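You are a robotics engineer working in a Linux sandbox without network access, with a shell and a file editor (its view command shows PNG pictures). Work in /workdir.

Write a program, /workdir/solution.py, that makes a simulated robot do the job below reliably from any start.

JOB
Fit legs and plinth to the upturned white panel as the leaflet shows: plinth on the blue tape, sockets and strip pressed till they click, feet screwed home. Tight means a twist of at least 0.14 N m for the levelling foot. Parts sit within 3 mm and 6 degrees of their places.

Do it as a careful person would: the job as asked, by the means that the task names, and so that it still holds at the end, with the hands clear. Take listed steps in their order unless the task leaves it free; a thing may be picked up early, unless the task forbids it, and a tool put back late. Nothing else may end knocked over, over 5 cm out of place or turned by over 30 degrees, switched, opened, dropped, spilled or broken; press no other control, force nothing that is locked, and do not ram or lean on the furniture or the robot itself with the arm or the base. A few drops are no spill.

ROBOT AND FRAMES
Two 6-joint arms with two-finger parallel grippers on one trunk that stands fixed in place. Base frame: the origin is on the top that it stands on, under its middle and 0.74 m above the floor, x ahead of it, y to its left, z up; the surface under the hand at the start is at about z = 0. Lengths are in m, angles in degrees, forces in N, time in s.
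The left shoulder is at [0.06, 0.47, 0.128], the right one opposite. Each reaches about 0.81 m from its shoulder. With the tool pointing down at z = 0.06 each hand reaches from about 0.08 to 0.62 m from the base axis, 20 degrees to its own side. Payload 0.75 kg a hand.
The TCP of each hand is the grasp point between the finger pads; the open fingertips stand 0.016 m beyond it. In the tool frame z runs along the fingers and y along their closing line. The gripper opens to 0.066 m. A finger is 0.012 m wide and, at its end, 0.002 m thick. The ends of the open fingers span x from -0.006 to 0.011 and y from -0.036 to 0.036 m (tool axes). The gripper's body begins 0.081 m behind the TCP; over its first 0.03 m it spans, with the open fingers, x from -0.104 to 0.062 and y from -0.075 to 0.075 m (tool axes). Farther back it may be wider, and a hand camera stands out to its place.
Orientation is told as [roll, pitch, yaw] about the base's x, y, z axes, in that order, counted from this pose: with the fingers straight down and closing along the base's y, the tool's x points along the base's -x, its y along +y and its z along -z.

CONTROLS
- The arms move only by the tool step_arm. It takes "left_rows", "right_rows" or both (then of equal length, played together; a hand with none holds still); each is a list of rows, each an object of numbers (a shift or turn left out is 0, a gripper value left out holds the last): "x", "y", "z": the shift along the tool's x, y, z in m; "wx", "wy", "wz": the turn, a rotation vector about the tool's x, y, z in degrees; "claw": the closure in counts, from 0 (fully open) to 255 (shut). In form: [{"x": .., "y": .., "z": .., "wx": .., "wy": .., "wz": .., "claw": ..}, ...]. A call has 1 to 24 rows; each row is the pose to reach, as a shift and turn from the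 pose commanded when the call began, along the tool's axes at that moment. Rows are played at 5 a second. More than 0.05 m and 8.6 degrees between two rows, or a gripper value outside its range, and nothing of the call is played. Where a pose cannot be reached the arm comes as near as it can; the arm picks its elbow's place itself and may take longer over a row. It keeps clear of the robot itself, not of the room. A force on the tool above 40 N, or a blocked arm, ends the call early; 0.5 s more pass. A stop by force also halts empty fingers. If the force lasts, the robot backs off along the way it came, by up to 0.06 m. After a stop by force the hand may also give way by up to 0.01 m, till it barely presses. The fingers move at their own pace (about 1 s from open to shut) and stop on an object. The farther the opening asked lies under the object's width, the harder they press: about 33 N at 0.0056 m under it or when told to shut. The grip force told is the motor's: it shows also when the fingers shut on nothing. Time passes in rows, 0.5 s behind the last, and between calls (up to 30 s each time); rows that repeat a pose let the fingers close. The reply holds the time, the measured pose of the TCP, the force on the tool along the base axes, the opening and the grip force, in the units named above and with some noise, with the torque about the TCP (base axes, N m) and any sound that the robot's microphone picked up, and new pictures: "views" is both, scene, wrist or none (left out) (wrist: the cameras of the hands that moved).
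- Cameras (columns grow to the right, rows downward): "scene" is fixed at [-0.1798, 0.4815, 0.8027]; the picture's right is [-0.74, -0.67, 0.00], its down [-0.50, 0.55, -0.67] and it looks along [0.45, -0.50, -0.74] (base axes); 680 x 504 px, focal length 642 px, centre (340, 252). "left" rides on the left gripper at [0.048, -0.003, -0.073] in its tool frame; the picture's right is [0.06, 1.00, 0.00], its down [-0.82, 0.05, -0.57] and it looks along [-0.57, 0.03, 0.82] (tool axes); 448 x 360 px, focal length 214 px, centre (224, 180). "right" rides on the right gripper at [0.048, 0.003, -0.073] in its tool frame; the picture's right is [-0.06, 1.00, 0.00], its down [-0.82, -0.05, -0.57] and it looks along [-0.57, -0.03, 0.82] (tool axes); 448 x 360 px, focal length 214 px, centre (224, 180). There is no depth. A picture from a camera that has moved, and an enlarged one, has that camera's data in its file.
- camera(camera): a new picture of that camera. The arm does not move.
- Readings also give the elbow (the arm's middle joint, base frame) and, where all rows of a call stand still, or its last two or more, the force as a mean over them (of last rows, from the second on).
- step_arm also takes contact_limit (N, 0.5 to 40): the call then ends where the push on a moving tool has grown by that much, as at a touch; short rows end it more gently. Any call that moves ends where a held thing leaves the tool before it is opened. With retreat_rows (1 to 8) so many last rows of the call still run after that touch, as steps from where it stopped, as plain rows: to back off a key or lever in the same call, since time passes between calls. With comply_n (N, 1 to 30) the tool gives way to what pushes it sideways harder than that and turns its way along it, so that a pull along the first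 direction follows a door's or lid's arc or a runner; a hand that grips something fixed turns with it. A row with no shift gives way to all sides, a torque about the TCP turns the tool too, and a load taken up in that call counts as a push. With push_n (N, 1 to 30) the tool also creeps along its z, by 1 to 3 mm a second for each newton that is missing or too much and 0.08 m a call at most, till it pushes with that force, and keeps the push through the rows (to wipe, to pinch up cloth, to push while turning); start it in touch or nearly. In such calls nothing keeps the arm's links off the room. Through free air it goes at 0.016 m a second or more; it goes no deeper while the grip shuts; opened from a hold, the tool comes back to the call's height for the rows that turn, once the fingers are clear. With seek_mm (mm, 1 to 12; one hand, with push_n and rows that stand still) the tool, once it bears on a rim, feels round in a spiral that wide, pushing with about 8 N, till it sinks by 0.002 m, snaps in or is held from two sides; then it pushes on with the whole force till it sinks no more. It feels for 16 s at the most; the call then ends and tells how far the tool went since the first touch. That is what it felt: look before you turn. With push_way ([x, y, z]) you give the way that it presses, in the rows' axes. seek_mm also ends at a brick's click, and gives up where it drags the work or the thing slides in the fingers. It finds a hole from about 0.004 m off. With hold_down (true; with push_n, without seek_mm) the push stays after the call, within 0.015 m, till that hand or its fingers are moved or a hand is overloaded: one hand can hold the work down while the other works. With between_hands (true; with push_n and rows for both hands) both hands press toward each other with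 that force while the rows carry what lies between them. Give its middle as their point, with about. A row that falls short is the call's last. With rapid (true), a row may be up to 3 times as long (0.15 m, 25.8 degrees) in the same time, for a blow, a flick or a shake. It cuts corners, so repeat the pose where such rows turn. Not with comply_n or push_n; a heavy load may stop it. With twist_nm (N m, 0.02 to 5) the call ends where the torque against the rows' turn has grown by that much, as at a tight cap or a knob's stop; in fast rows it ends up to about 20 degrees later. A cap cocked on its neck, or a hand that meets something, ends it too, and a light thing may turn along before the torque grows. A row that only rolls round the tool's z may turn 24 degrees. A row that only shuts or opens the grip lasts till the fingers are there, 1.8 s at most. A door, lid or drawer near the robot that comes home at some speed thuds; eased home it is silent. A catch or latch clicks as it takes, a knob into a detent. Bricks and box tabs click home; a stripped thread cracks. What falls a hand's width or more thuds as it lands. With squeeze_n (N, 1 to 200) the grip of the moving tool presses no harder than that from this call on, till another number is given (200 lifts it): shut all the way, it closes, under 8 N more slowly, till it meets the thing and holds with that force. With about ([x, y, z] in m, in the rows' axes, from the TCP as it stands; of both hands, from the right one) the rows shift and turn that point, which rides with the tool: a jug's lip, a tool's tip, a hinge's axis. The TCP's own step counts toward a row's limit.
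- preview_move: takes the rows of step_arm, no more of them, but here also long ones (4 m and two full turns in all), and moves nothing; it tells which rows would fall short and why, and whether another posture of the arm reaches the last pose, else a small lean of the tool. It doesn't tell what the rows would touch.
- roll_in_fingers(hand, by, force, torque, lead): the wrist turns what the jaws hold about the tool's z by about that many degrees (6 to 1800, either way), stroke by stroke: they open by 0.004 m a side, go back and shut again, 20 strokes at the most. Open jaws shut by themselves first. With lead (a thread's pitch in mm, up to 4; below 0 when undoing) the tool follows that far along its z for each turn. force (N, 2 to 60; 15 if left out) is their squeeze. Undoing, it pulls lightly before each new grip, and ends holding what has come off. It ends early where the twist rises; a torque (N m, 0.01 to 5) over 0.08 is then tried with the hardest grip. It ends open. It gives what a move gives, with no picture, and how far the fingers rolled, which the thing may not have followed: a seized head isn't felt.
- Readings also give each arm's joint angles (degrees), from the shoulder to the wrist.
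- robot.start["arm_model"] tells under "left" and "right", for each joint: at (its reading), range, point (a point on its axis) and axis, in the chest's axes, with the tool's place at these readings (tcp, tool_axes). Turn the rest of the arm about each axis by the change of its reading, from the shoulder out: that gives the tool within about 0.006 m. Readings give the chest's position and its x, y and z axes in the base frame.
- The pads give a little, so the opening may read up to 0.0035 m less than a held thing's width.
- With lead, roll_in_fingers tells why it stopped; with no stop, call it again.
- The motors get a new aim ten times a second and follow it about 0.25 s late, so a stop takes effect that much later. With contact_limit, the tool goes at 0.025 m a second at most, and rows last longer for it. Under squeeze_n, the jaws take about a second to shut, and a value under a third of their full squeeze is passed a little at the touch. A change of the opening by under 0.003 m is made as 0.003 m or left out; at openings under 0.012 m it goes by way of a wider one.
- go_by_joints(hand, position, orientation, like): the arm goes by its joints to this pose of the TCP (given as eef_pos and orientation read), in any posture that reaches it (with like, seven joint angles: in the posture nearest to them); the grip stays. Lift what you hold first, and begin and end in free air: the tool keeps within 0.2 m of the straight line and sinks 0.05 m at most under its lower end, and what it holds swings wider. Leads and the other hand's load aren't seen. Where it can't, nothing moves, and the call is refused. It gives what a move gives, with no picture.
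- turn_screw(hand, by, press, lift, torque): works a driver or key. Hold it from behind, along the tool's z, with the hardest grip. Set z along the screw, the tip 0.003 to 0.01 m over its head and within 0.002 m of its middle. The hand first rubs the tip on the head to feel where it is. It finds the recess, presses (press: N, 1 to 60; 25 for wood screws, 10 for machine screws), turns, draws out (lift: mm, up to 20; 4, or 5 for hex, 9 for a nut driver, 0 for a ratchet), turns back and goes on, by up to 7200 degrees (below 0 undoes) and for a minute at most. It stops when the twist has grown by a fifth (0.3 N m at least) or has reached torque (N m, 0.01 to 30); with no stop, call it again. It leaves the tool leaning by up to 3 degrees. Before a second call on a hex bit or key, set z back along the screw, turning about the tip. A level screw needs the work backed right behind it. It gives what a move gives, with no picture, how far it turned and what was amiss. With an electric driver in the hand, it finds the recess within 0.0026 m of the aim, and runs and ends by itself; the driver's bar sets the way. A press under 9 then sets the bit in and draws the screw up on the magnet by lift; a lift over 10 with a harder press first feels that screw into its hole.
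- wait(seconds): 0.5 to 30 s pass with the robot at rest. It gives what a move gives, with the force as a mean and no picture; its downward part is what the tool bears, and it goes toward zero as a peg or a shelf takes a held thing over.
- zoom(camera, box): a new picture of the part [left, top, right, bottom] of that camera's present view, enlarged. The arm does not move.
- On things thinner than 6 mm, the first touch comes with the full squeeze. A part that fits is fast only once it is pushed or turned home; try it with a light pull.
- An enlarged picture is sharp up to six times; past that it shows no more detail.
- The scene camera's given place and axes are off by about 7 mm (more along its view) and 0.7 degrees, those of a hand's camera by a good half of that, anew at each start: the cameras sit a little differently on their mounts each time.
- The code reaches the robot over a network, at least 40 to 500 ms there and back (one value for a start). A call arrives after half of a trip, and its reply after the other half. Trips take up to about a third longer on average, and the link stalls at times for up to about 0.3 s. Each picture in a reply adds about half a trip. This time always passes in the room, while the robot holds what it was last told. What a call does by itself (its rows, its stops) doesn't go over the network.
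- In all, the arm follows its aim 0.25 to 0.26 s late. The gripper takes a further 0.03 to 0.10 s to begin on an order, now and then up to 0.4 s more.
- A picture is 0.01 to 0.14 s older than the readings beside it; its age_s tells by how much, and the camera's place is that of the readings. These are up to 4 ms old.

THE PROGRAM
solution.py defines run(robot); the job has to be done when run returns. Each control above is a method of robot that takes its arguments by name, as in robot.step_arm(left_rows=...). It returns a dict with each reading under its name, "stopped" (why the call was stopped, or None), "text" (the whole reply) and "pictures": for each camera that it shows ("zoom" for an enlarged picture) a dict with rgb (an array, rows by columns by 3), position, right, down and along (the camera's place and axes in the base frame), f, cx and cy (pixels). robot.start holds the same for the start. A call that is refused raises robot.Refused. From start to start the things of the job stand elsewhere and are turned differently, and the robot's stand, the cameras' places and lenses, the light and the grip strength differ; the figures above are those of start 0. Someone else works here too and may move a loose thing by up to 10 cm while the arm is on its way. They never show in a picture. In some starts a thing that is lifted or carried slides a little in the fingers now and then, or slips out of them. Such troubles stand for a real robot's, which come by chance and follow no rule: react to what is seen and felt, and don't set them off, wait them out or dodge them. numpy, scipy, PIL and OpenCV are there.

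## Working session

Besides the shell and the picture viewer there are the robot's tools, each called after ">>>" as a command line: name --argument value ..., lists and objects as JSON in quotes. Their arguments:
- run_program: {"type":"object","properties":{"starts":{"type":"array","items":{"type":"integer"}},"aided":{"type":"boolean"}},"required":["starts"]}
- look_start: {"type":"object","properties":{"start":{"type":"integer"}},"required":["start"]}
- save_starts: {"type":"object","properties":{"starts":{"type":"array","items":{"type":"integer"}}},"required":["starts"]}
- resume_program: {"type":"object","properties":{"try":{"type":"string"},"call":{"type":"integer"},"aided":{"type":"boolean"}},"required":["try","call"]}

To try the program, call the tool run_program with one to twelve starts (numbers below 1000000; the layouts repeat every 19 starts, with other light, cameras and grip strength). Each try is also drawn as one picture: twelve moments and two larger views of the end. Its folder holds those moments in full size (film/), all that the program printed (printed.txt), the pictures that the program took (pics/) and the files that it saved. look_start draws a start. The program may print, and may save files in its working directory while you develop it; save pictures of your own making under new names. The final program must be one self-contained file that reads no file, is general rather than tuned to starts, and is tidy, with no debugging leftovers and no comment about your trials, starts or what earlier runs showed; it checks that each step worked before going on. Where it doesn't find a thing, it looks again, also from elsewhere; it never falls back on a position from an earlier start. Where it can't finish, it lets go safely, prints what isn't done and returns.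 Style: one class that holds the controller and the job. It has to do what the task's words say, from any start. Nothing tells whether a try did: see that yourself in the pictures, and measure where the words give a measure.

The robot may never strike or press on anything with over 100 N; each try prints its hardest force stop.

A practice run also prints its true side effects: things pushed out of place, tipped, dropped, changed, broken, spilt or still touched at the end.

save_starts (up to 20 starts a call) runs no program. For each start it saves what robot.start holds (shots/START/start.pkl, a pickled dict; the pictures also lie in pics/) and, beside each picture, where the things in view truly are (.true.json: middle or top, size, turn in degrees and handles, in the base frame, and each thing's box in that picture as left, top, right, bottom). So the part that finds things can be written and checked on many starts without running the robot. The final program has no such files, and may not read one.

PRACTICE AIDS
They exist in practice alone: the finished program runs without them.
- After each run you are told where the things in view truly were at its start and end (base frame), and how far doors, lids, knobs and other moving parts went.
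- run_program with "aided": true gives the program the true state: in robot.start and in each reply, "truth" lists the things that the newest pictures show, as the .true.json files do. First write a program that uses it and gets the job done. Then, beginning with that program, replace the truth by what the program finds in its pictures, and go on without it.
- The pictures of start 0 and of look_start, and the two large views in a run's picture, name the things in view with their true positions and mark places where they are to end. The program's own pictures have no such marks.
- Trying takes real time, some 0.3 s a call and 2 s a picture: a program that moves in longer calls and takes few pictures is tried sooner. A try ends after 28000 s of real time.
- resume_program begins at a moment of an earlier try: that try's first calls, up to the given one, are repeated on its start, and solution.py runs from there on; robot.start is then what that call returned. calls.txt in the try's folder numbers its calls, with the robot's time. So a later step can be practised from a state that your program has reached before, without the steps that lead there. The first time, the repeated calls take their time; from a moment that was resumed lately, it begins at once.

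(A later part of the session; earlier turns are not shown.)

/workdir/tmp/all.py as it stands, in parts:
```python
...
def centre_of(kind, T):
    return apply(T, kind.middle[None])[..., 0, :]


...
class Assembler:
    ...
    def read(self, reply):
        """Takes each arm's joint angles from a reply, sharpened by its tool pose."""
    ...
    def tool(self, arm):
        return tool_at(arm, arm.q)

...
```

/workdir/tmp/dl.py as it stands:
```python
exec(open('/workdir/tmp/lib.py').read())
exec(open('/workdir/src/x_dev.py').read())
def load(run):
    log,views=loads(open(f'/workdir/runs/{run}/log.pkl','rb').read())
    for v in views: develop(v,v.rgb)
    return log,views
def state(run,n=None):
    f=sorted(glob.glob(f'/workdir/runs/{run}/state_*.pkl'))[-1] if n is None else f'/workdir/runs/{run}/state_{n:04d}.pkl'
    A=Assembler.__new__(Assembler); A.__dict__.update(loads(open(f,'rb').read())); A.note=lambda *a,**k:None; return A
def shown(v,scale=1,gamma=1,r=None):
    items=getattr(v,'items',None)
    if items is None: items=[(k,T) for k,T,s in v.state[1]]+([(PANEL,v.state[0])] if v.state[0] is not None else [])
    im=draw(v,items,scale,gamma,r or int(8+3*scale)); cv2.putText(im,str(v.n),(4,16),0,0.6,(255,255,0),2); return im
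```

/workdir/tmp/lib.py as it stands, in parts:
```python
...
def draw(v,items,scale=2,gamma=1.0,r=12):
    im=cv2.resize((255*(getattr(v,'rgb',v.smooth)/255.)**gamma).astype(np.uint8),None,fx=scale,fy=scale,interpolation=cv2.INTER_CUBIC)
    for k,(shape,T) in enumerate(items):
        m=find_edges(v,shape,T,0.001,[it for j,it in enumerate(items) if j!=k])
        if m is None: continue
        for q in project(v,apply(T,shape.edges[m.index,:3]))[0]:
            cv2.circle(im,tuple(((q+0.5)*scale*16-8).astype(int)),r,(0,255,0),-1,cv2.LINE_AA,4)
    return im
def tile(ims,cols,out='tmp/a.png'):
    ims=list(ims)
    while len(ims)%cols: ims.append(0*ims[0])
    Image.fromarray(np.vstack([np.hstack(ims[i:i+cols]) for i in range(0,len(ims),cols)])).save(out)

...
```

```bash
cd /workdir && export OMP_NUM_THREADS=1 OPENBLAS_NUM_THREADS=1; cat > tmp/t.py <<'E'
exec(open('tmp/dl.py').read())
for run in ('015_start18','015_start2','015_start1'):
    log,views=load(run)
    for v in views[26:30]:
        f=glob.glob(f'runs/{run}/pics/{v.n:03d}_*.true.json')
        if not hasattr(v,'items'): continue
        kind,T=v.items[0]; c=centre_of(kind,T); th=json.load(open(f[0]))['things'] if f else []
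        t=min([t for t in th if 'centre' in t],key=lambda t:np.linalg.norm(c-t['centre']),default=None)
        print(run,v.n,c*1000,'tilt %.1f'%np.degrees(np.arccos(T[2,2])),t and (t['centre'],t['tilt'],t['yaw']), 'tool lean %.1f'%np.degrees(np.arccos(-v.tool[2,2])))
print(os.listdir('runs/015_start18/pics')[-8:])
log,views=load('015_start18')
print([ (n,[ (t['name'],t['centre'],t['tilt']) for t in r['truth'] if 'socket' in t['name']]) for n,c,k,r,st in log if n in (91,93,100)])
v=views[28]; tile([draw(v,v.items,4,0.55,14)[250:950,500:1300]],1)
E
python3 tmp/t.py
```

```text
015_start18 90 [417.8  69.8 100. ] tilt 6.5 None tool lean 5.2
015_start18 92 [416.3  72.9  42.6] tilt 1.3 None tool lean 1.7
015_start18 96 [417.1  74.   37.8] tilt 0.3 None tool lean 2.7
015_start2 90 [432.5  99.5  98.5] tilt 6.1 None tool lean 5.5
015_start2 92 [427.5 102.4  41.2] tilt 0.2 None tool lean 1.6
015_start2 98 [428.2 102.9  37.2] tilt 0.4 None tool lean 1.6
015_start1 90 [217.6  11.7  96.8] tilt 6.2 None tool lean 5.6
015_start1 92 [214.9  17.   40.8] tilt 0.3 None tool lean 0.8
015_start1 97 [214.7  15.1  36.8] tilt 0.2 None tool lean 0.7
['038_left.png', '088_right.json', '027_left.json', '016_left.png', '133_left.png', '067_right.json', '092_right.json', '000_right.json']
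[(91, [('leg socket', [0.245, 0.172, 0.031], 0), ('leg socket', [0.173, -0.269, 0.018], 33), ('leg socket', [0.416, 0.068, 0.044], 2), ('leg socket', [0.167, -0.327, 0.019], 93)]), (93, [('leg socket', [0.245, 0.172, 0.031], 0), ('leg socket', [0.173, -0.269, 0.018], 33), ('leg socket', [0.417, 0.068, 0.044], 3), ('leg socket', [0.167, -0.327, 0.019], 93)]), (100, [('leg socket', [0.245, 0.172, 0.031], 0), ('leg socket', [0.173, -0.269, 0.018], 33), ('leg socket', [0.418, 0.069, 0.036], 3), ('leg socket', [0.167, -0.327, 0.019], 93)])]
```

View /workdir/tmp/a.png

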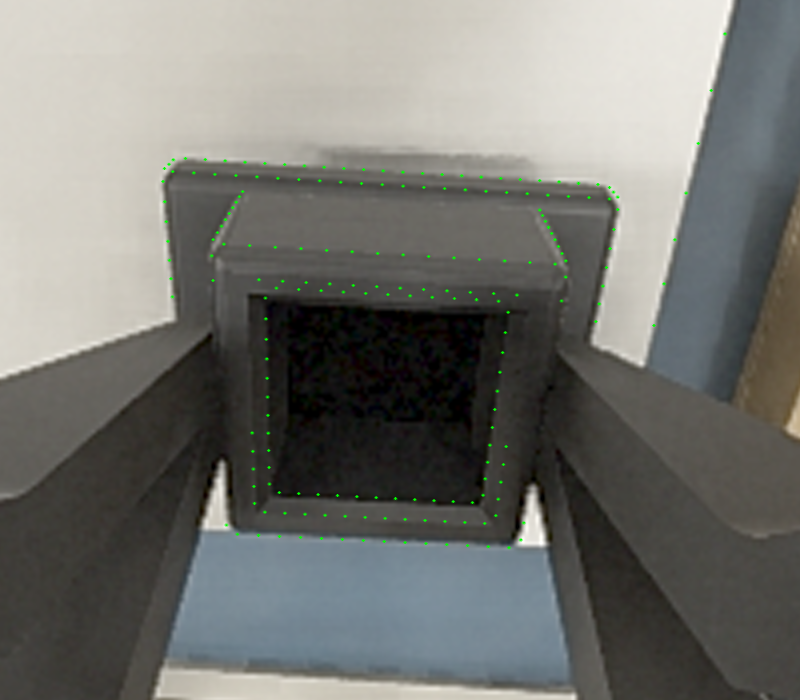

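```bash
cd /workdir && ls && wc -l src/* && cat mk.py && cat src/a_geo.py src/b_parts.py
```

```text
mk.py
pics
runs
shots
solution.py
src
start0
tmp
  172 src/a_geo.py
  129 src/b_parts.py
  296 src/c_vis.py
   90 src/d_arm.py
  108 src/d_hand.py
   72 src/dev0.py
   31 src/e_class.py
   19 src/exp.py
  161 src/f_0move.py
   93 src/f_1cal.py
   58 src/f_2search.py
    0 src/f_3job.py
   52 src/f_3plan.py
   71 src/f_4pick.py
   65 src/k0.py
   83 src/x_dev.py
   17 src/x_survey.py
   49 src/y_exp.py
 1566 total
import sys,glob,base64,zlib
s=''.join(open(f).read() for f in sorted(glob.glob('/workdir/src/[a-f]_*.py')))
s+=open('/workdir/src/x_dev.py').read()+open('/workdir/src/y_exp.py').read()
if len(sys.argv)>1: s+='\nSTATE=%r\n'%base64.b64encode(zlib.compress(open(sys.argv[1],'rb').read())).decode()
open('/workdir/solution.py','w').write(s); compile(s,'s','exec')
"""Builds the legged unit floor: sockets, legs, collars, feet, plinth, grille and strip.

Every part is a small solid model whose edges are fitted to the hand cameras' pictures.
Poses are 4 x 4 matrices in metres; the models are drawn in millimetres.
"""
from itertools import combinations, islice, product
from types import SimpleNamespace as Record

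import cv2
import numpy as np
from scipy.optimize import least_squares
from scipy.spatial import ConvexHull
from scipy.spatial.transform import Rotation

MM = 1e-3
DEG = np.pi / 180
UP = np.array([0.0, 0.0, 1.0])


# ---------------------------------------------------------------- poses

def rot(axis, angle):
    """Rotation matrices about the coordinate axis 0, 1 or 2."""
    angle = np.asarray(angle, float)
    i, j = (axis + 1) % 3, (axis + 2) % 3
    R = np.zeros(angle.shape + (3, 3))
    R[..., axis, axis] = 1
    R[..., i, i] = R[..., j, j] = np.cos(angle)
    R[..., j, i], R[..., i, j] = np.sin(angle), -np.sin(angle)
    return R


def pose(position=(0, 0, 0), R=np.eye(3)):
    position = np.asarray(position, float)
    T = np.zeros(np.broadcast_shapes(position.shape[:-1], R.shape[:-2]) + (4, 4))
    T[..., :3, :3], T[..., :3, 3], T[..., 3, 3] = R, position, 1
    return T


def inv(T):
    R = np.swapaxes(T[..., :3, :3], -1, -2)
    return pose(-(R @ T[..., :3, 3:])[..., 0], R)


def apply(T, points):
    return points @ np.swapaxes(T[..., :3, :3], -1, -2) + T[..., None, :3, 3]


def bump(T, step):
    """T moved by a shift and a rotation vector in its own axes."""
    return T @ pose(step[:3], Rotation.from_rotvec(step[3:]).as_matrix())


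def diff(A, B):
    """The step that bumps A into B."""
    D = inv(A) @ B
    return np.r_[D[:3, 3], Rotation.from_matrix(D[:3, :3]).as_rotvec()]


def lifted(T, height):
    return pose(height * UP) @ T


def backed(T, distance):
    """A tool pose drawn back along its fingers."""
    return T @ pose(-distance * UP)


def spread(shift, turn):
    """Standard deviations of a pose, from millimetres and degrees."""
    return np.r_[np.ones(3) * shift * MM, np.ones(3) * turn * DEG]


def moved_spread(T, sigma):
    """The covariance in a frame, from standard deviations in another that lies at T in it."""
    R = T[:3, :3]
    lever = np.block([[R, np.cross(T[:3, 3], R.T).T], [0 * R, R]]) * sigma
    return lever @ lever.T


def unit(v):
    return v / np.maximum(np.linalg.norm(v, axis=-1, keepdims=True), 1e-12)


# ---------------------------------------------------------------- solids

def box(xs, ys, zs):
    return np.array(list(product(xs, ys, zs)), float)


def lathe(profile, centre=(0, 0), sides=16):
    """A round block from (radius, height) pairs."""
    angles = np.arange(sides) * 2 * np.pi / sides
    return np.array([(centre[0] + r * np.cos(a), centre[1] + r * np.sin(a), z)
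                     for a in angles for r, z in profile])


def frame(profile):
    """The four mitred walls of a square tube, from (half width, height) pairs."""
    wall = np.array([(side * r, r, z) for r, z in profile for side in (-1, 1)], float)
    return [wall @ rot(2, k * np.pi / 2) for k in range(4)]


def stroke(a, b, step, normal=UP, depth=0.0, smooth=False):
    """Edge samples from a to b: point, tangent, outward normal, depth under the skin, smooth."""
    a, b = np.array(a, float), np.array(b, float)
    count = int(np.ceil(np.linalg.norm(b - a) / step))
    return [np.r_[(a + (b - a) * (i + 0.5) / count) * MM, unit(b - a), normal, depth * MM, smooth]
            for i in range(count)]


def circle(centre, radius, z, depth=0.0, sides=12):
    corners = lathe([(radius / np.cos(np.pi / sides), z)], centre, sides)
    return [sample for a, b in zip(corners, np.roll(corners, 1, axis=0))
            for sample in stroke(a, b, 99, depth=depth)]


def solid(blocks, marks=(), step=2.5):
    """A union of convex blocks, with the edges of its surface and the marks drawn on it."""
    hulls = [ConvexHull(block) for block in blocks]
    planes = [np.unique(hull.equations.round(6), axis=0) * [1, 1, 1, MM] for hull in hulls]
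    edges = []
    for hull in hulls:
        for i, j in ((i, j) for i, row in enumerate(hull.neighbors) for j in row if i < j):
            first, second = hull.equations[[i, j], :3]
            if first @ second < 0.999:
                a, b = hull.points[np.intersect1d(hull.simplices[i], hull.simplices[j])]
                edges += stroke(a, b, step, unit(first + second), smooth=first @ second > 0.85)
    edges = np.array(edges)
    across = np.cross(edges[:, 3:6], edges[:, 6:9])
    buried = 0
    for angle in (np.arange(32) + 0.37) * np.pi / 16:
        probes = edges[:, :3] + 0.2 * MM * (np.cos(angle) * edges[:, 6:9] + np.sin(angle) * across)
        buried = buried + np.any([(probes @ P[:, :3].T + P[:, 3]).max(1) < 0 for P in planes], 0)
    edges = edges[(buried != 16) & (buried != 32)]
    edges = edges[np.unique(edges[:, :3].round(4), axis=0, return_index=True)[1]]
    corners = np.vstack(blocks) * MM
    return Record(blocks=[block * MM for block in blocks], planes=planes, corners=corners,
                  edges=np.vstack([edges, *marks]), middle=(corners.min(0) + corners.max(0)) / 2,
                  radius=np.linalg.norm(np.ptp(corners, axis=0)) / 2)


def union(placed):
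    """One solid from pairs of a solid and its pose."""
    edges = [np.c_[apply(T, shape.edges[:, :3]), shape.edges[:, 3:6] @ T[:3, :3].T,
                   shape.edges[:, 6:9] @ T[:3, :3].T, shape.edges[:, 9:]] for shape, T in placed]
    return Record(edges=np.vstack(edges), planes=[P @ inv(T) for shape, T in placed for P in shape.planes])


def hidden(shape, T, eye, points, margin=0.0):
    """Which points the shape at pose T hides from the eye."""
    to_shape = inv(T)
    eye = apply(to_shape, eye[None])[0]
    rays = apply(to_shape, points) - eye
    result = np.zeros(len(points), bool)
    for P in shape.planes:
        slope = rays @ P[:, :3].T
        cut = (margin - P[:, :3] @ eye - P[:, 3]) / np.where(slope == 0, 1e-12, slope)
        result |= np.where(slope < 0, cut, 0).max(1) < np.where(slope >= 0, cut, 1).min(1).clip(max=1)
    return result


def top_height(shape, T, spots, margin=0.0):
    """Height of the shape's upper side over spots (x, y); -inf beside it."""
    top = np.full(spots.shape[:-1], -np.inf)
    for P in shape.planes:
        P = P @ inv(T)
        rise = np.where(np.abs(P[:, 2]) < 1e-6, 1e-6, P[:, 2])
        z = (margin - P[:, 3] - spots @ P[:, :2].T) / rise
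        high, low = z[..., rise > 0].min(-1), z[..., rise < 0].max(-1)
        top = np.maximum(top, np.where(high >= low, high, -np.inf))
    return top


# ---------------------------------------------------------------- the parts and the hand

PANEL_TOP, TRAY_TOP = 18 * MM, 22 * MM
CORNERS = [(x, y) for y in (-70, 70) for x in (-90, 90)]


def panel_shape():
    """Origin on the middle of the top; the tape runs along x at -y."""
    holes = [circle((x + dx, y), 5, 0) for x, y in CORNERS for dx in (-16, 16)]
    return solid([box((-132, 132), (-120, 120), (-18, 0))],
                 holes + [stroke((-125, -101.1, 0), (125, -101.1, 0), 8)], step=7)


def socket_shape():
    pegs = [lathe([(3.3, -10), (4.6, -8.5), (4.6, 0)], (x, 0), 12) for x in (-16, 16)]
    walls = frame([(17.5, 7), (17.5, 28), (14.1, 28), (12.6, 26), (12.6, 7)])
    return solid([box((-27, 27), (-19, 19), (0, 7))] + walls + pegs)


def leg_shape():
    return solid([box((-12, 12), (-12, 12), (0, 75))],
                 [circle((0, 0), 7.75, 75), circle((0, 0), 6.3, 73.5, depth=1.5)])


def collar_shape():
    """The tongue points to -y."""
    head = np.vstack([box((-10.15, 10.15), (-31.4, -28.4), (0, 14)),
                      box((-6.6, 6.6), (-31.4, -28.4), (18,))])
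    return solid(frame(list(product((12.65, 18), (0, 18))))
                 + [box((-4, 4), (-28.4, -18), (0, 15)), head])


def foot_shape():
    """Origin under the head, where the stem begins."""
    return solid([lathe([(20.6, 0), (20.6, 14)], sides=24),
                  lathe([(4.8, -16), (6, -14.5), (6, 0)], sides=12)], step=3)


def plinth_shape():
    """The runners are on the +y face."""
    blocks = [box((-132, 132), (-8, 8), (0, 42))]
    for end in (-1, 1):
        blocks.append(box((50 * end, 132 * end), (-8, 8), (42, 88)))
        for side in (-1, 1):
            outer, inner, lip = (90 * end + side * r for r in (14, 11, 5))
            blocks += [box((outer, inner), (8, 15.7), (22, 58)), box((inner, lip), (13, 15.7), (25, 58))]
    return solid(blocks, step=4)


def grille_shape():
    flanges = [box((45.2 * end, 56 * end), (8.8 * side, 10.6 * side), (0, 33.5))
               for end in (-1, 1) for side in (-1, 1)]
    return solid([box((-49.2, 49.2), (-8.8, 8.8), (0, 45))] + flanges, step=3)


def strip_shape():
    """A channel that opens downward, with a fin on its back."""
    walls = [box((-132, 132), (8.5 * side, 10.5 * side), (0, 6.5)) for side in (-1, 1)]
    return solid(walls + [box((-132, 132), (-10.5, 10.5), (6.5, 8.5)),
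                          box((-132, 132), (-1.7, 1.7), (8.5, 15))], step=5)


def kind_of_part(name, shape, tone, count, order, tilts, sunk=None, bore=None):
    """Adds to a shape how it looks, how many there are, its symmetry and how it can lie.

    tilts are (axis, degrees) of the ways it lies on a flat top; sunk is how deep (mm) it
    stands upright in the tray's holes.
    """
    turns = [rot(axis, angle * DEG) for axis, angle in tilts]
    shape.rests = [pose(-np.r_[R[:2] @ shape.middle, (shape.corners @ R[2]).min()], R) for R in turns]
    if sunk is not None:
        shape.rests.append(lifted(shape.rests[0], -sunk * MM))
    shape.name, shape.tone, shape.count, shape.bore = name, tone, count, bore
    shape.symmetries = pose(R=rot(2, np.arange(order) * 2 * np.pi / order))
    return shape


def make_part(kind, T, merit=0.0):
    """A thing in the room; slot tells where it sits on the panel once it is fitted."""
    return Record(kind=kind, T=T, merit=merit, slot=None)


def finger_blocks(width):
    """The wedge and the heel of each finger, in tool axes, at an opening in metres."""
    wedge = np.vstack([box((-1.7, 8.3), (0, 1), (16,)), box((-25, 21), (6.7, 26.5), (-45,))])
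    heel = box((-28, 31), (7, 30), (-58, -48))
    return [(block + (0, width / MM / 2, 0)) * (1, side, 1) * MM
            for block in (wedge, heel) for side in (-1, 1)]


def finger_outline(width):
    """The fingers' edges that the hand camera sees against the background."""
    y = width / MM / 2 - 0.2
    lines = [((-1.7, y, 16), (-16.9, y + 4.4, -24)), ((8.3, y + 0.9, 16), (14.6, y + 13.5, -14)),
             ((-1.7, y, 16), (8.3, y, 16))]
    edges = [stroke(*(np.array(line) * (1, side, 1)), 2, normal) for side in (-1, 1)
             for line, normal in zip(lines, ((0, -side, 0), (1, 0, 0), (0, -side, 0)))]
    return Record(edges=np.vstack(edges), planes=[])


PANEL = panel_shape()
SOCKET = kind_of_part("socket", socket_shape(), "black", 4, 2,
                      [(0, 0), (0, 33), (0, 93), (0, 180), (1, 52), (1, 114)], sunk=10)
LEG = kind_of_part("leg", leg_shape(), "grey", 4, 4, [(0, 0), (0, 90), (0, 180)], bore=75 * MM * UP)
COLLAR = kind_of_part("collar", collar_shape(), "red", 2, 1,
                      [(0, 0), (0, 180), (0, -90), (1, 90), (1, -90)])
FOOT = kind_of_part("foot", foot_shape(), "black", 4, 24, [(0, 0), (0, 46), (0, 90), (0, 180)], sunk=16)
PLINTH = kind_of_part("plinth", plinth_shape(), "green", 1, 1, [(0, 0), (0, 90), (0, -90), (0, 180)])
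GRILLE = kind_of_part("grille", grille_shape(), "grey", 1, 2, [(0, 0), (0, 90), (0, 180)])
STRIP = kind_of_part("strip", strip_shape(), "grey", 1, 2, [(0, 0), (0, 90), (0, 144)], sunk=-11)
KINDS = (PLINTH, STRIP, GRILLE, COLLAR, LEG, SOCKET, FOOT)

PLINTH_LINE = -110.4


def make_slots(kind, places, depth):
    """Where parts of a kind end on the panel, and how far (mm) they travel from the first touch."""
    return [Record(kind=kind, place=pose(np.array(place) * MM), depth=depth * MM) for place in places]


STEPS = (make_slots(SOCKET, [(x, y, 0) for x, y in CORNERS], 10),
         make_slots(LEG, [(x, y, 7) for x, y in CORNERS], 21),
         make_slots(COLLAR, [(x, y, 28) for x, y in CORNERS[:2]], 54),
         make_slots(FOOT, [(x, y, 82) for x, y in CORNERS], 16),
         make_slots(PLINTH, [(0, PLINTH_LINE, 0)], 46),
         make_slots(GRILLE, [(0, PLINTH_LINE, 42)], 46),
         make_slots(STRIP, [(0, PLINTH_LINE, 81.5)], 6.5))
```

```bash
cd /workdir && cat src/c_vis.py
```

```text
# ---------------------------------------------------------------- pictures

def develop(view, rgb):
    """Keeps a picture smoothed, once as it looks and once in linear light for its edges."""
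    rgb = rgb.astype(np.float32)
    view.smooth, view.light = (cv2.GaussianBlur(image, (0, 0), 0.7) for image in (rgb, (rgb / 255) ** 2.2))
    view.tones = None


def project(view, points):
    """Pixel positions and camera coordinates of points."""
    local = (points - view.T[:3, 3]) @ view.T[:3, :3]
    return local[..., :2] / np.maximum(local[..., 2:], 1e-3) * view.f + view.centre, local


def sample(image, pixels, outside=0):
    """Values of an image at the nearest pixels."""
    u, v = np.moveaxis(np.rint(pixels).astype(int), -1, 0)
    inside = (u >= 0) & (v >= 0) & (u < image.shape[1]) & (v < image.shape[0])
    return np.where(inside, image[v * inside, u * inside], outside)


def find_edges(view, shape, T, reach, others):
    """For each visible edge sample, the best picture edge within reach across it."""
    eye, R, E = view.T[:3, 3], T[:3, :3], shape.edges
    points, normals = apply(T, E[:, :3]), E[:, 6:9] @ R.T
    pixels, local = project(view, points)
    tangents = project(view, points + MM * E[:, 3:6] @ R.T)[0] - pixels
    grazing = np.abs((normals * unit(points - eye)).sum(1)) < 0.2
    i = np.flatnonzero((local[:, 2] > 0.02) & (sample(view.clear, pixels) > 0)
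                       & ((E[:, 10] == 0) | grazing)
                       & (np.linalg.norm(tangents, axis=1) > 0.3 * MM * view.f / local[:, 2]))
    i = i[~hidden(shape, T, eye, points[i] + (E[i, 9:10] + 0.1 * MM) * normals[i])]
    for other, where in others:
        i = i[~hidden(other, where, eye, points[i], 0.6 * MM)]
    if len(i) == 0:
        return None
    along = unit(tangents[i])
    across = along[:, ::-1] * [-1, 1]
    span = int(np.clip(np.ceil(reach * view.f / np.median(local[i, 2])), 2, 40))
    offsets = np.arange(-span - 1, span + 1.1, 0.5)
    profile = 0
    for slide in (-1.5, 0, 1.5):
        at = ((pixels[i] + slide * along)[:, None] + offsets[:, None] * across[:, None])
        profile = profile + cv2.remap(view.light, at.astype(np.float32), None, cv2.INTER_LINEAR,
                                      borderMode=cv2.BORDER_REPLICATE) / 3
    slope, offsets = np.linalg.norm(profile[:, 2:] - profile[:, :-2], axis=2), offsets[1:-1]
    contrast = slope / (2.2 * profile[:, 1:-1].mean(2) + 0.025)
    peaks = (slope[:, 1:-1] >= slope[:, :-2]) & (slope[:, 1:-1] > slope[:, 2:])
    merit = peaks * np.sqrt(contrast[:, 1:-1]) * np.exp(-(offsets[1:-1] / span) ** 2)
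    rows, k = np.arange(len(i)), merit.argmax(1) + 1
    before, peak, after = (slope[rows, k + d] for d in (-1, 0, 1))
    offset = offsets[k] + 0.25 * (before - after) / np.minimum(before - 2 * peak + after, -1e-9)
    weight = (merit.max(1) > 0) * np.clip((contrast[rows, k] - 0.02) / 0.08, 0, 1)
    return Record(view=view, index=i, across=across, weight=weight,
                  found=pixels[i] + np.clip(offset, -99, 99)[:, None] * across)


def fit(views, shape, prior, sigma, reaches, others=(), start=None):
    """Pose of a shape from its edges, looked for within shrinking reaches (mm).

    The result tells the pose, what the pictures alone say of it (info), how many samples
    were in view, and the share of them that lie on an edge (support).
    """
    T = prior if start is None else start
    stiffness = np.diag(1 / sigma ** 2) if np.ndim(sigma) == 1 else np.linalg.inv(sigma)
    for reach in reaches:
        matches = [m for m in (find_edges(v, shape, T, reach * MM, others) for v in views) if m]
        for _ in range(3):
            info, pull, hits, seen = np.zeros((6, 6)), np.zeros(6), 0.0, 0
            for m in matches:
                points = shape.edges[m.index, :3]
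                pixels, local = project(m.view, apply(T, points))
                miss = ((m.found - pixels) * m.across).sum(1)
                zoom = m.view.f / local[:, 2]
                lever = np.c_[m.across, -(m.across * local[:, :2]).sum(1) / local[:, 2]]
                lever = lever * zoom[:, None] @ (m.view.T[:3, :3].T @ T[:3, :3])
                J = np.c_[lever, np.cross(points, lever)]
                scale = np.maximum(0.6, 0.3 * reach * MM * zoom)
                weight = 0.3 * m.weight / (scale * (1 + (miss / scale) ** 2)) ** 2
                info += J.T @ (J * weight[:, None])
                pull += J.T @ (weight * miss)
                hits += m.weight @ np.exp(-(miss / np.maximum(1.0, 0.8 * MM * zoom)) ** 2)
                seen += len(miss)
            T = bump(T, np.linalg.solve(info + stiffness, pull - stiffness @ diff(prior, T)))
    return Record(T=T, info=info, seen=seen, support=hits / max(seen, 1))


def colours(rgb):
    """Warmth, greenness and brightness of pixels."""
    r, g, b = np.moveaxis(np.log(rgb + 12.0), -1, 0)
    return np.stack([r - b, g - (r + b) / 2, rgb.mean(-1)], -1)


def colour_scale(views):
    """A camera's colours of the blue table and of the wood, which stand in for a grey card."""
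    pixels = colours(np.vstack([view.smooth[view.clear > 0][::7] for view in views]))
    pixels = pixels[(pixels[:, 2] > 50) & (np.abs(pixels[:, 1]) < 0.2)]
    cold, warm = np.percentile(pixels[:, 0], (12, 90))
    return (np.median(pixels[pixels[:, 0] < 0.75 * cold + 0.25 * warm], axis=0),
            np.median(pixels[pixels[:, 0] > 0.25 * cold + 0.75 * warm], axis=0))


def tone_map(view, tone):
    """+1 where the picture has that tone, -1 where it has not, 0 where it cannot tell."""
    if not view.tones:
        table, wood = view.arm.colours
        warm, green, level = np.moveaxis(colours(view.smooth) - (table + wood) * [0.5, 0.5, 0], -1, 0)
        gain = (wood[0] - table[0]) / 2
        warm, green, level = warm / gain, green / gain + 0.1, level / wood[2]
        leafy = (green > 0.14) & (level > 0.25) & (warm > -0.4) & (warm < 2 * green)
        plain = (np.abs(warm) < 0.55) & ~leafy
        view.tones = dict(
            black=plain & (level < 0.58) | (level < 0.25), grey=plain & (level > 0.6), green=leafy,
            white=plain & (level > 0.85), red=(warm > 1.1) & (green < -0.5),
            wood=(warm > 0.55) & (warm < 1.9) & (green > -0.15) & ~leafy, table=warm < -0.55)
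    return (2 * view.tones[tone].astype(np.int8) - 1) * view.clear.astype(np.int8)


def finger_mask(view):
    """1 where the picture shows the room, 0 on the fingers and at its border."""
    height, width = view.smooth.shape[:2]
    clear = np.pad(np.ones((height - 6, width - 6), np.uint8), 3)
    in_tool = Record(T=view.arm.mount, f=view.f, centre=view.centre)
    for block in finger_blocks(view.width):
        outline = cv2.convexHull(np.rint(project(in_tool, block)[0]).astype(np.int32))
        cv2.fillConvexPoly(clear, outline, 0)
        cv2.polylines(clear, [outline], True, 0, int(view.f / 40) + 2)
    clear[int(view.centre[1] + 0.5 * view.f):] = 0
    return clear


def agreement(view, tone, points, signs, poses):
    """For each pose, how many points have (+1) or lack (-1) the tone as their signs ask."""
    return sample(tone_map(view, tone), project(view, apply(poses, points))[0]) @ signs


def planar_steps(reach, step, turns):
    """Shifts on a square grid, each with each turn about the vertical (degrees)."""
    shifts = np.arange(-reach, reach + step / 2, step)
    x, y, turn = np.array(list(product(shifts, shifts, turns))).T
    return pose(np.c_[x, y, 0 * x], rot(2, turn * DEG))


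# ---------------------------------------------------------------- searching

CELL, LAYER = 3 * MM, 4 * MM
TONES = ("edge", "black", "grey", "red", "green", "wood", "white", "table")


def edge_map(view):
    slopes = [cv2.Sobel(view.smooth, -1, dx, 1 - dx) / 8 for dx in (0, 1)]
    contrast = np.sqrt((slopes[0] ** 2 + slopes[1] ** 2).sum(2)) / (view.smooth.mean(2) + 40)
    size = 2 * int(0.5 * CELL * view.f / view.T[2, 3]) + 1
    strength = cv2.dilate(np.clip((contrast - 0.03) / 0.07, 0, 1), np.ones((size, size)))
    return (2 * strength - 1) * view.clear


def gather(views, low, high):
    """How far the pictures agree on each tone, for every cell of a block of the room."""
    xs, ys = (np.arange(a, b, CELL) for a, b in zip(low, high))
    cells = np.stack(np.meshgrid(xs, ys, indexing="ij"), -1)
    votes = np.zeros((32, len(xs), len(ys), len(TONES) + 1), np.float32)
    for view in views:
        maps = np.dstack([edge_map(view)] + [tone_map(view, tone) for tone in TONES[1:]]
                         + [view.clear]).astype(np.float32)
        local = project(view, np.dstack([cells, np.full(cells.shape[:2], 0.05)]))[1]
        weight = np.exp(-(local ** 2).sum(2) / 0.3 ** 2) * (local[..., 2] > 0.04)
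        weight = weight[..., None].astype(np.float32)
        lens = np.array([[view.f, 0, view.centre[0]], [0, view.f, view.centre[1]], [0, 0, 1]])
        for k, layer in enumerate(votes):
            plane = np.array([[0, CELL, xs[0]], [CELL, 0, ys[0]], [0, 0, k * LAYER], [0, 0, 1]])
            layer += weight * cv2.warpPerspective(maps, lens @ inv(view.T)[:3] @ plane, (len(ys), len(xs)),
                                                  flags=cv2.WARP_INVERSE_MAP | cv2.INTER_NEAREST)
    return Record(cells=cells, seen=votes[0, ..., -1].copy(),
                  votes={tone: votes[..., i] / (votes[..., -1] + 0.15) for i, tone in enumerate(TONES)})


def patches(grid, mask, least):
    """Convex outlines of the patches of a mask that cover at least that area, largest first."""
    mask = cv2.morphologyEx(mask.astype(np.uint8), cv2.MORPH_OPEN, np.ones((3, 3)))
    count, labels = cv2.connectedComponents(mask)
    found = sorted((grid.cells[labels == k] for k in range(1, count)), key=len, reverse=True)
    return [cells[ConvexHull(cells).vertices] for cells in found if len(cells) * CELL ** 2 > least]


def find_furniture(grid, panel):
    """The trays, and the leaflet that leans back behind the panel, as blocks of the room."""
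    blocks = []
    for outline in patches(grid, grid.votes["wood"][5] > -0.2 * (grid.seen > 0.3), 0.02):
        corners = cv2.boxPoints(cv2.minAreaRect(np.float32(outline / MM)))
        blocks.append(np.array([(x, y, z) for x, y in corners for z in (0, TRAY_TOP / MM)]))
    beside = np.isinf(top_height(PANEL, panel, grid.cells, 15 * MM))
    for outline in patches(grid, (grid.votes["white"][1] > 0.1) & beside, 0.02)[:1]:
        sides = np.roll(outline, -1, axis=0) - outline
        along = unit(sides[sides[:, 1].argmin()])
        axes = np.array([(-along[1], along[0], 0), (-along[0], -along[1], 0), UP])
        depth, width = (outline @ axes[:2, :2].T / MM).T
        blocks.append(np.array([(depth.min() + back, y, z) for y in (width.min(), width.max())
                                for back, z in ((0, 0), (135, 290), (200, 290), (200, 0))]) @ axes)
    return [make_part(solid([block], step=999), np.eye(4)) for block in blocks]


def top_points(shape, R, count=40):
    """About so many points of the shape's upper side, when it is turned by R."""
    corners = shape.corners @ R.T
    spots = np.random.default_rng(0).uniform(corners.min(0), corners.max(0), (4 * count, 3))
    spots[:, 2] = top_height(shape, pose(R=R), spots[:, :2], -0.8 * MM)
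    return spots[np.isfinite(spots[:, 2])][:count]


def tone_points(kind, T):
    """Points of a part's upper side by the tone that they have: its own, or black in a bore."""
    points = top_points(kind, T[:3, :3]) + T[:3, 3]
    if kind.bore is None or T[2, 2] < 0.7:
        return [(kind.tone, points)]
    bore = apply(T, kind.bore[None])
    return [(kind.tone, points[np.linalg.norm(points - bore, axis=1) > 9 * MM]), ("black", bore)]


def turns_alike(kind, rest):
    """How many turns about the vertical leave a resting part looking the same."""
    return sum(np.allclose(rest[2, :3] @ S[:3, :3], rest[2, :3], atol=0.02) for S in kind.symmetries)


def propose(grid, kind, free):
    """Likely resting poses of a kind of part over the free cells, the best first."""
    pad, (nx, ny) = int(kind.radius / CELL) + 2, grid.cells.shape[:2]
    maps = {tone: np.pad(grid.votes[tone], ((0, 0), (pad, pad), (pad, pad)))
            for tone in (kind.tone, "black", "edge")}
    proposals = []
    for rest in kind.rests:
        edges = kind.edges[kind.edges[:, 10] == 0]
        probes = apply(rest, edges[:, :3] + (edges[:, 9:10] + 0.5 * MM) * edges[:, 6:9])
        edges = apply(rest, edges[~hidden(kind, rest, 0.25 * UP, probes), :3])
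        toned = tone_points(kind, rest)
        cues = [(tone, points[:25], 0.5 / len(toned)) for tone, points in toned]
        cues.append(("edge", edges[::len(edges) // 45 + 1], 1.0))
        yaws = np.arange(0, 2 * np.pi / turns_alike(kind, rest), min(12 * DEG, 5 * MM / kind.radius))
        poses = [pose(height * UP, rot(2, yaw)) for height in (0, 0.02) for yaw in yaws]
        scores = np.zeros((len(poses), nx, ny), np.float32)
        for score, T in zip(scores, poses):
            for tone, points, share in cues:
                total, votes = np.zeros_like(score), maps[tone]
                for i, j, k in np.rint(apply(T, points) / [CELL, CELL, LAYER]).astype(int):
                    total += votes[min(max(k, 0), len(votes) - 1), pad + i:pad + i + nx, pad + j:pad + j + ny]
                score += share * total / len(points)
        best = scores.max(0) * free
        for i, j in np.argwhere((best == cv2.dilate(best, np.ones((9, 9)))) & (best > 0)):
            proposals.append((best[i, j], pose(np.r_[grid.cells[i, j], 0])
                              @ poses[scores[:, i, j].argmax()] @ rest))
    return [T for _, T in sorted(proposals, key=lambda proposal: -proposal[0])]


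def coverage(views, kind, T):
    """How well the part's upper side has its tones in the pictures, from -1 to 1."""
    shares = []
    for tone, points in tone_points(kind, T):
        votes = np.concatenate([sample(tone_map(view, tone), project(view, points)[0]) for view in views])
        shares.append(votes.sum() / (np.abs(votes).sum() + 0.1 * len(points)))
    return min(shares)


def resting_spread(kind, T, shift):
    """Covariance of the pose of a part that lies on a flat top, uncertain by shift (mm) on it."""
    turn = min(10 * DEG, 1.5 * shift * MM / kind.radius)
    axes = np.kron(np.eye(2), T[:3, :3])
    return axes.T @ np.diag(np.r_[shift * MM, shift * MM, 2.5 * MM, turn / 4, turn / 4, turn] ** 2) @ axes


def centre_of(kind, T):
    return apply(T, kind.middle[None])[..., 0, :]


def examine(views, kind, T, others=(), reaches=(4, 3, 2, 1.2)):
    """Fits a guessed resting pose to the nearest pictures that show it, and rates it."""
    centre = centre_of(kind, T)
    views = [view for view in views if sample(view.clear, project(view, apply(T, kind.corners))[0]).mean() > 0.4]
    views = sorted(views, key=lambda view: np.linalg.norm(view.T[:3, 3] - centre))[:5]
    if not views:
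        return make_part(kind, T)
    found = fit(views, kind, T, resting_spread(kind, T, reaches[0]), reaches, others)
    merit = found.support * min(1, found.seen / 40) + 0.3 * min(0, coverage(views, kind, found.T) - 0.5)
    return make_part(kind, found.T, merit + 0.08 * (found.T[2, 2] > 0.95))


def overlap(first, second):
    """Whether two parts would fill the same room."""
    for a, b in ((first, second), (second, first)):
        points = apply(inv(b.T) @ a.T, a.kind.edges[::3, :3] * 0.8 + a.kind.middle * 0.2)
        low, high = b.kind.corners.min(0), b.kind.corners.max(0)
        if ((points > low) & (points < high)).all(1).mean() > 0.08:
            return True
    return False
```

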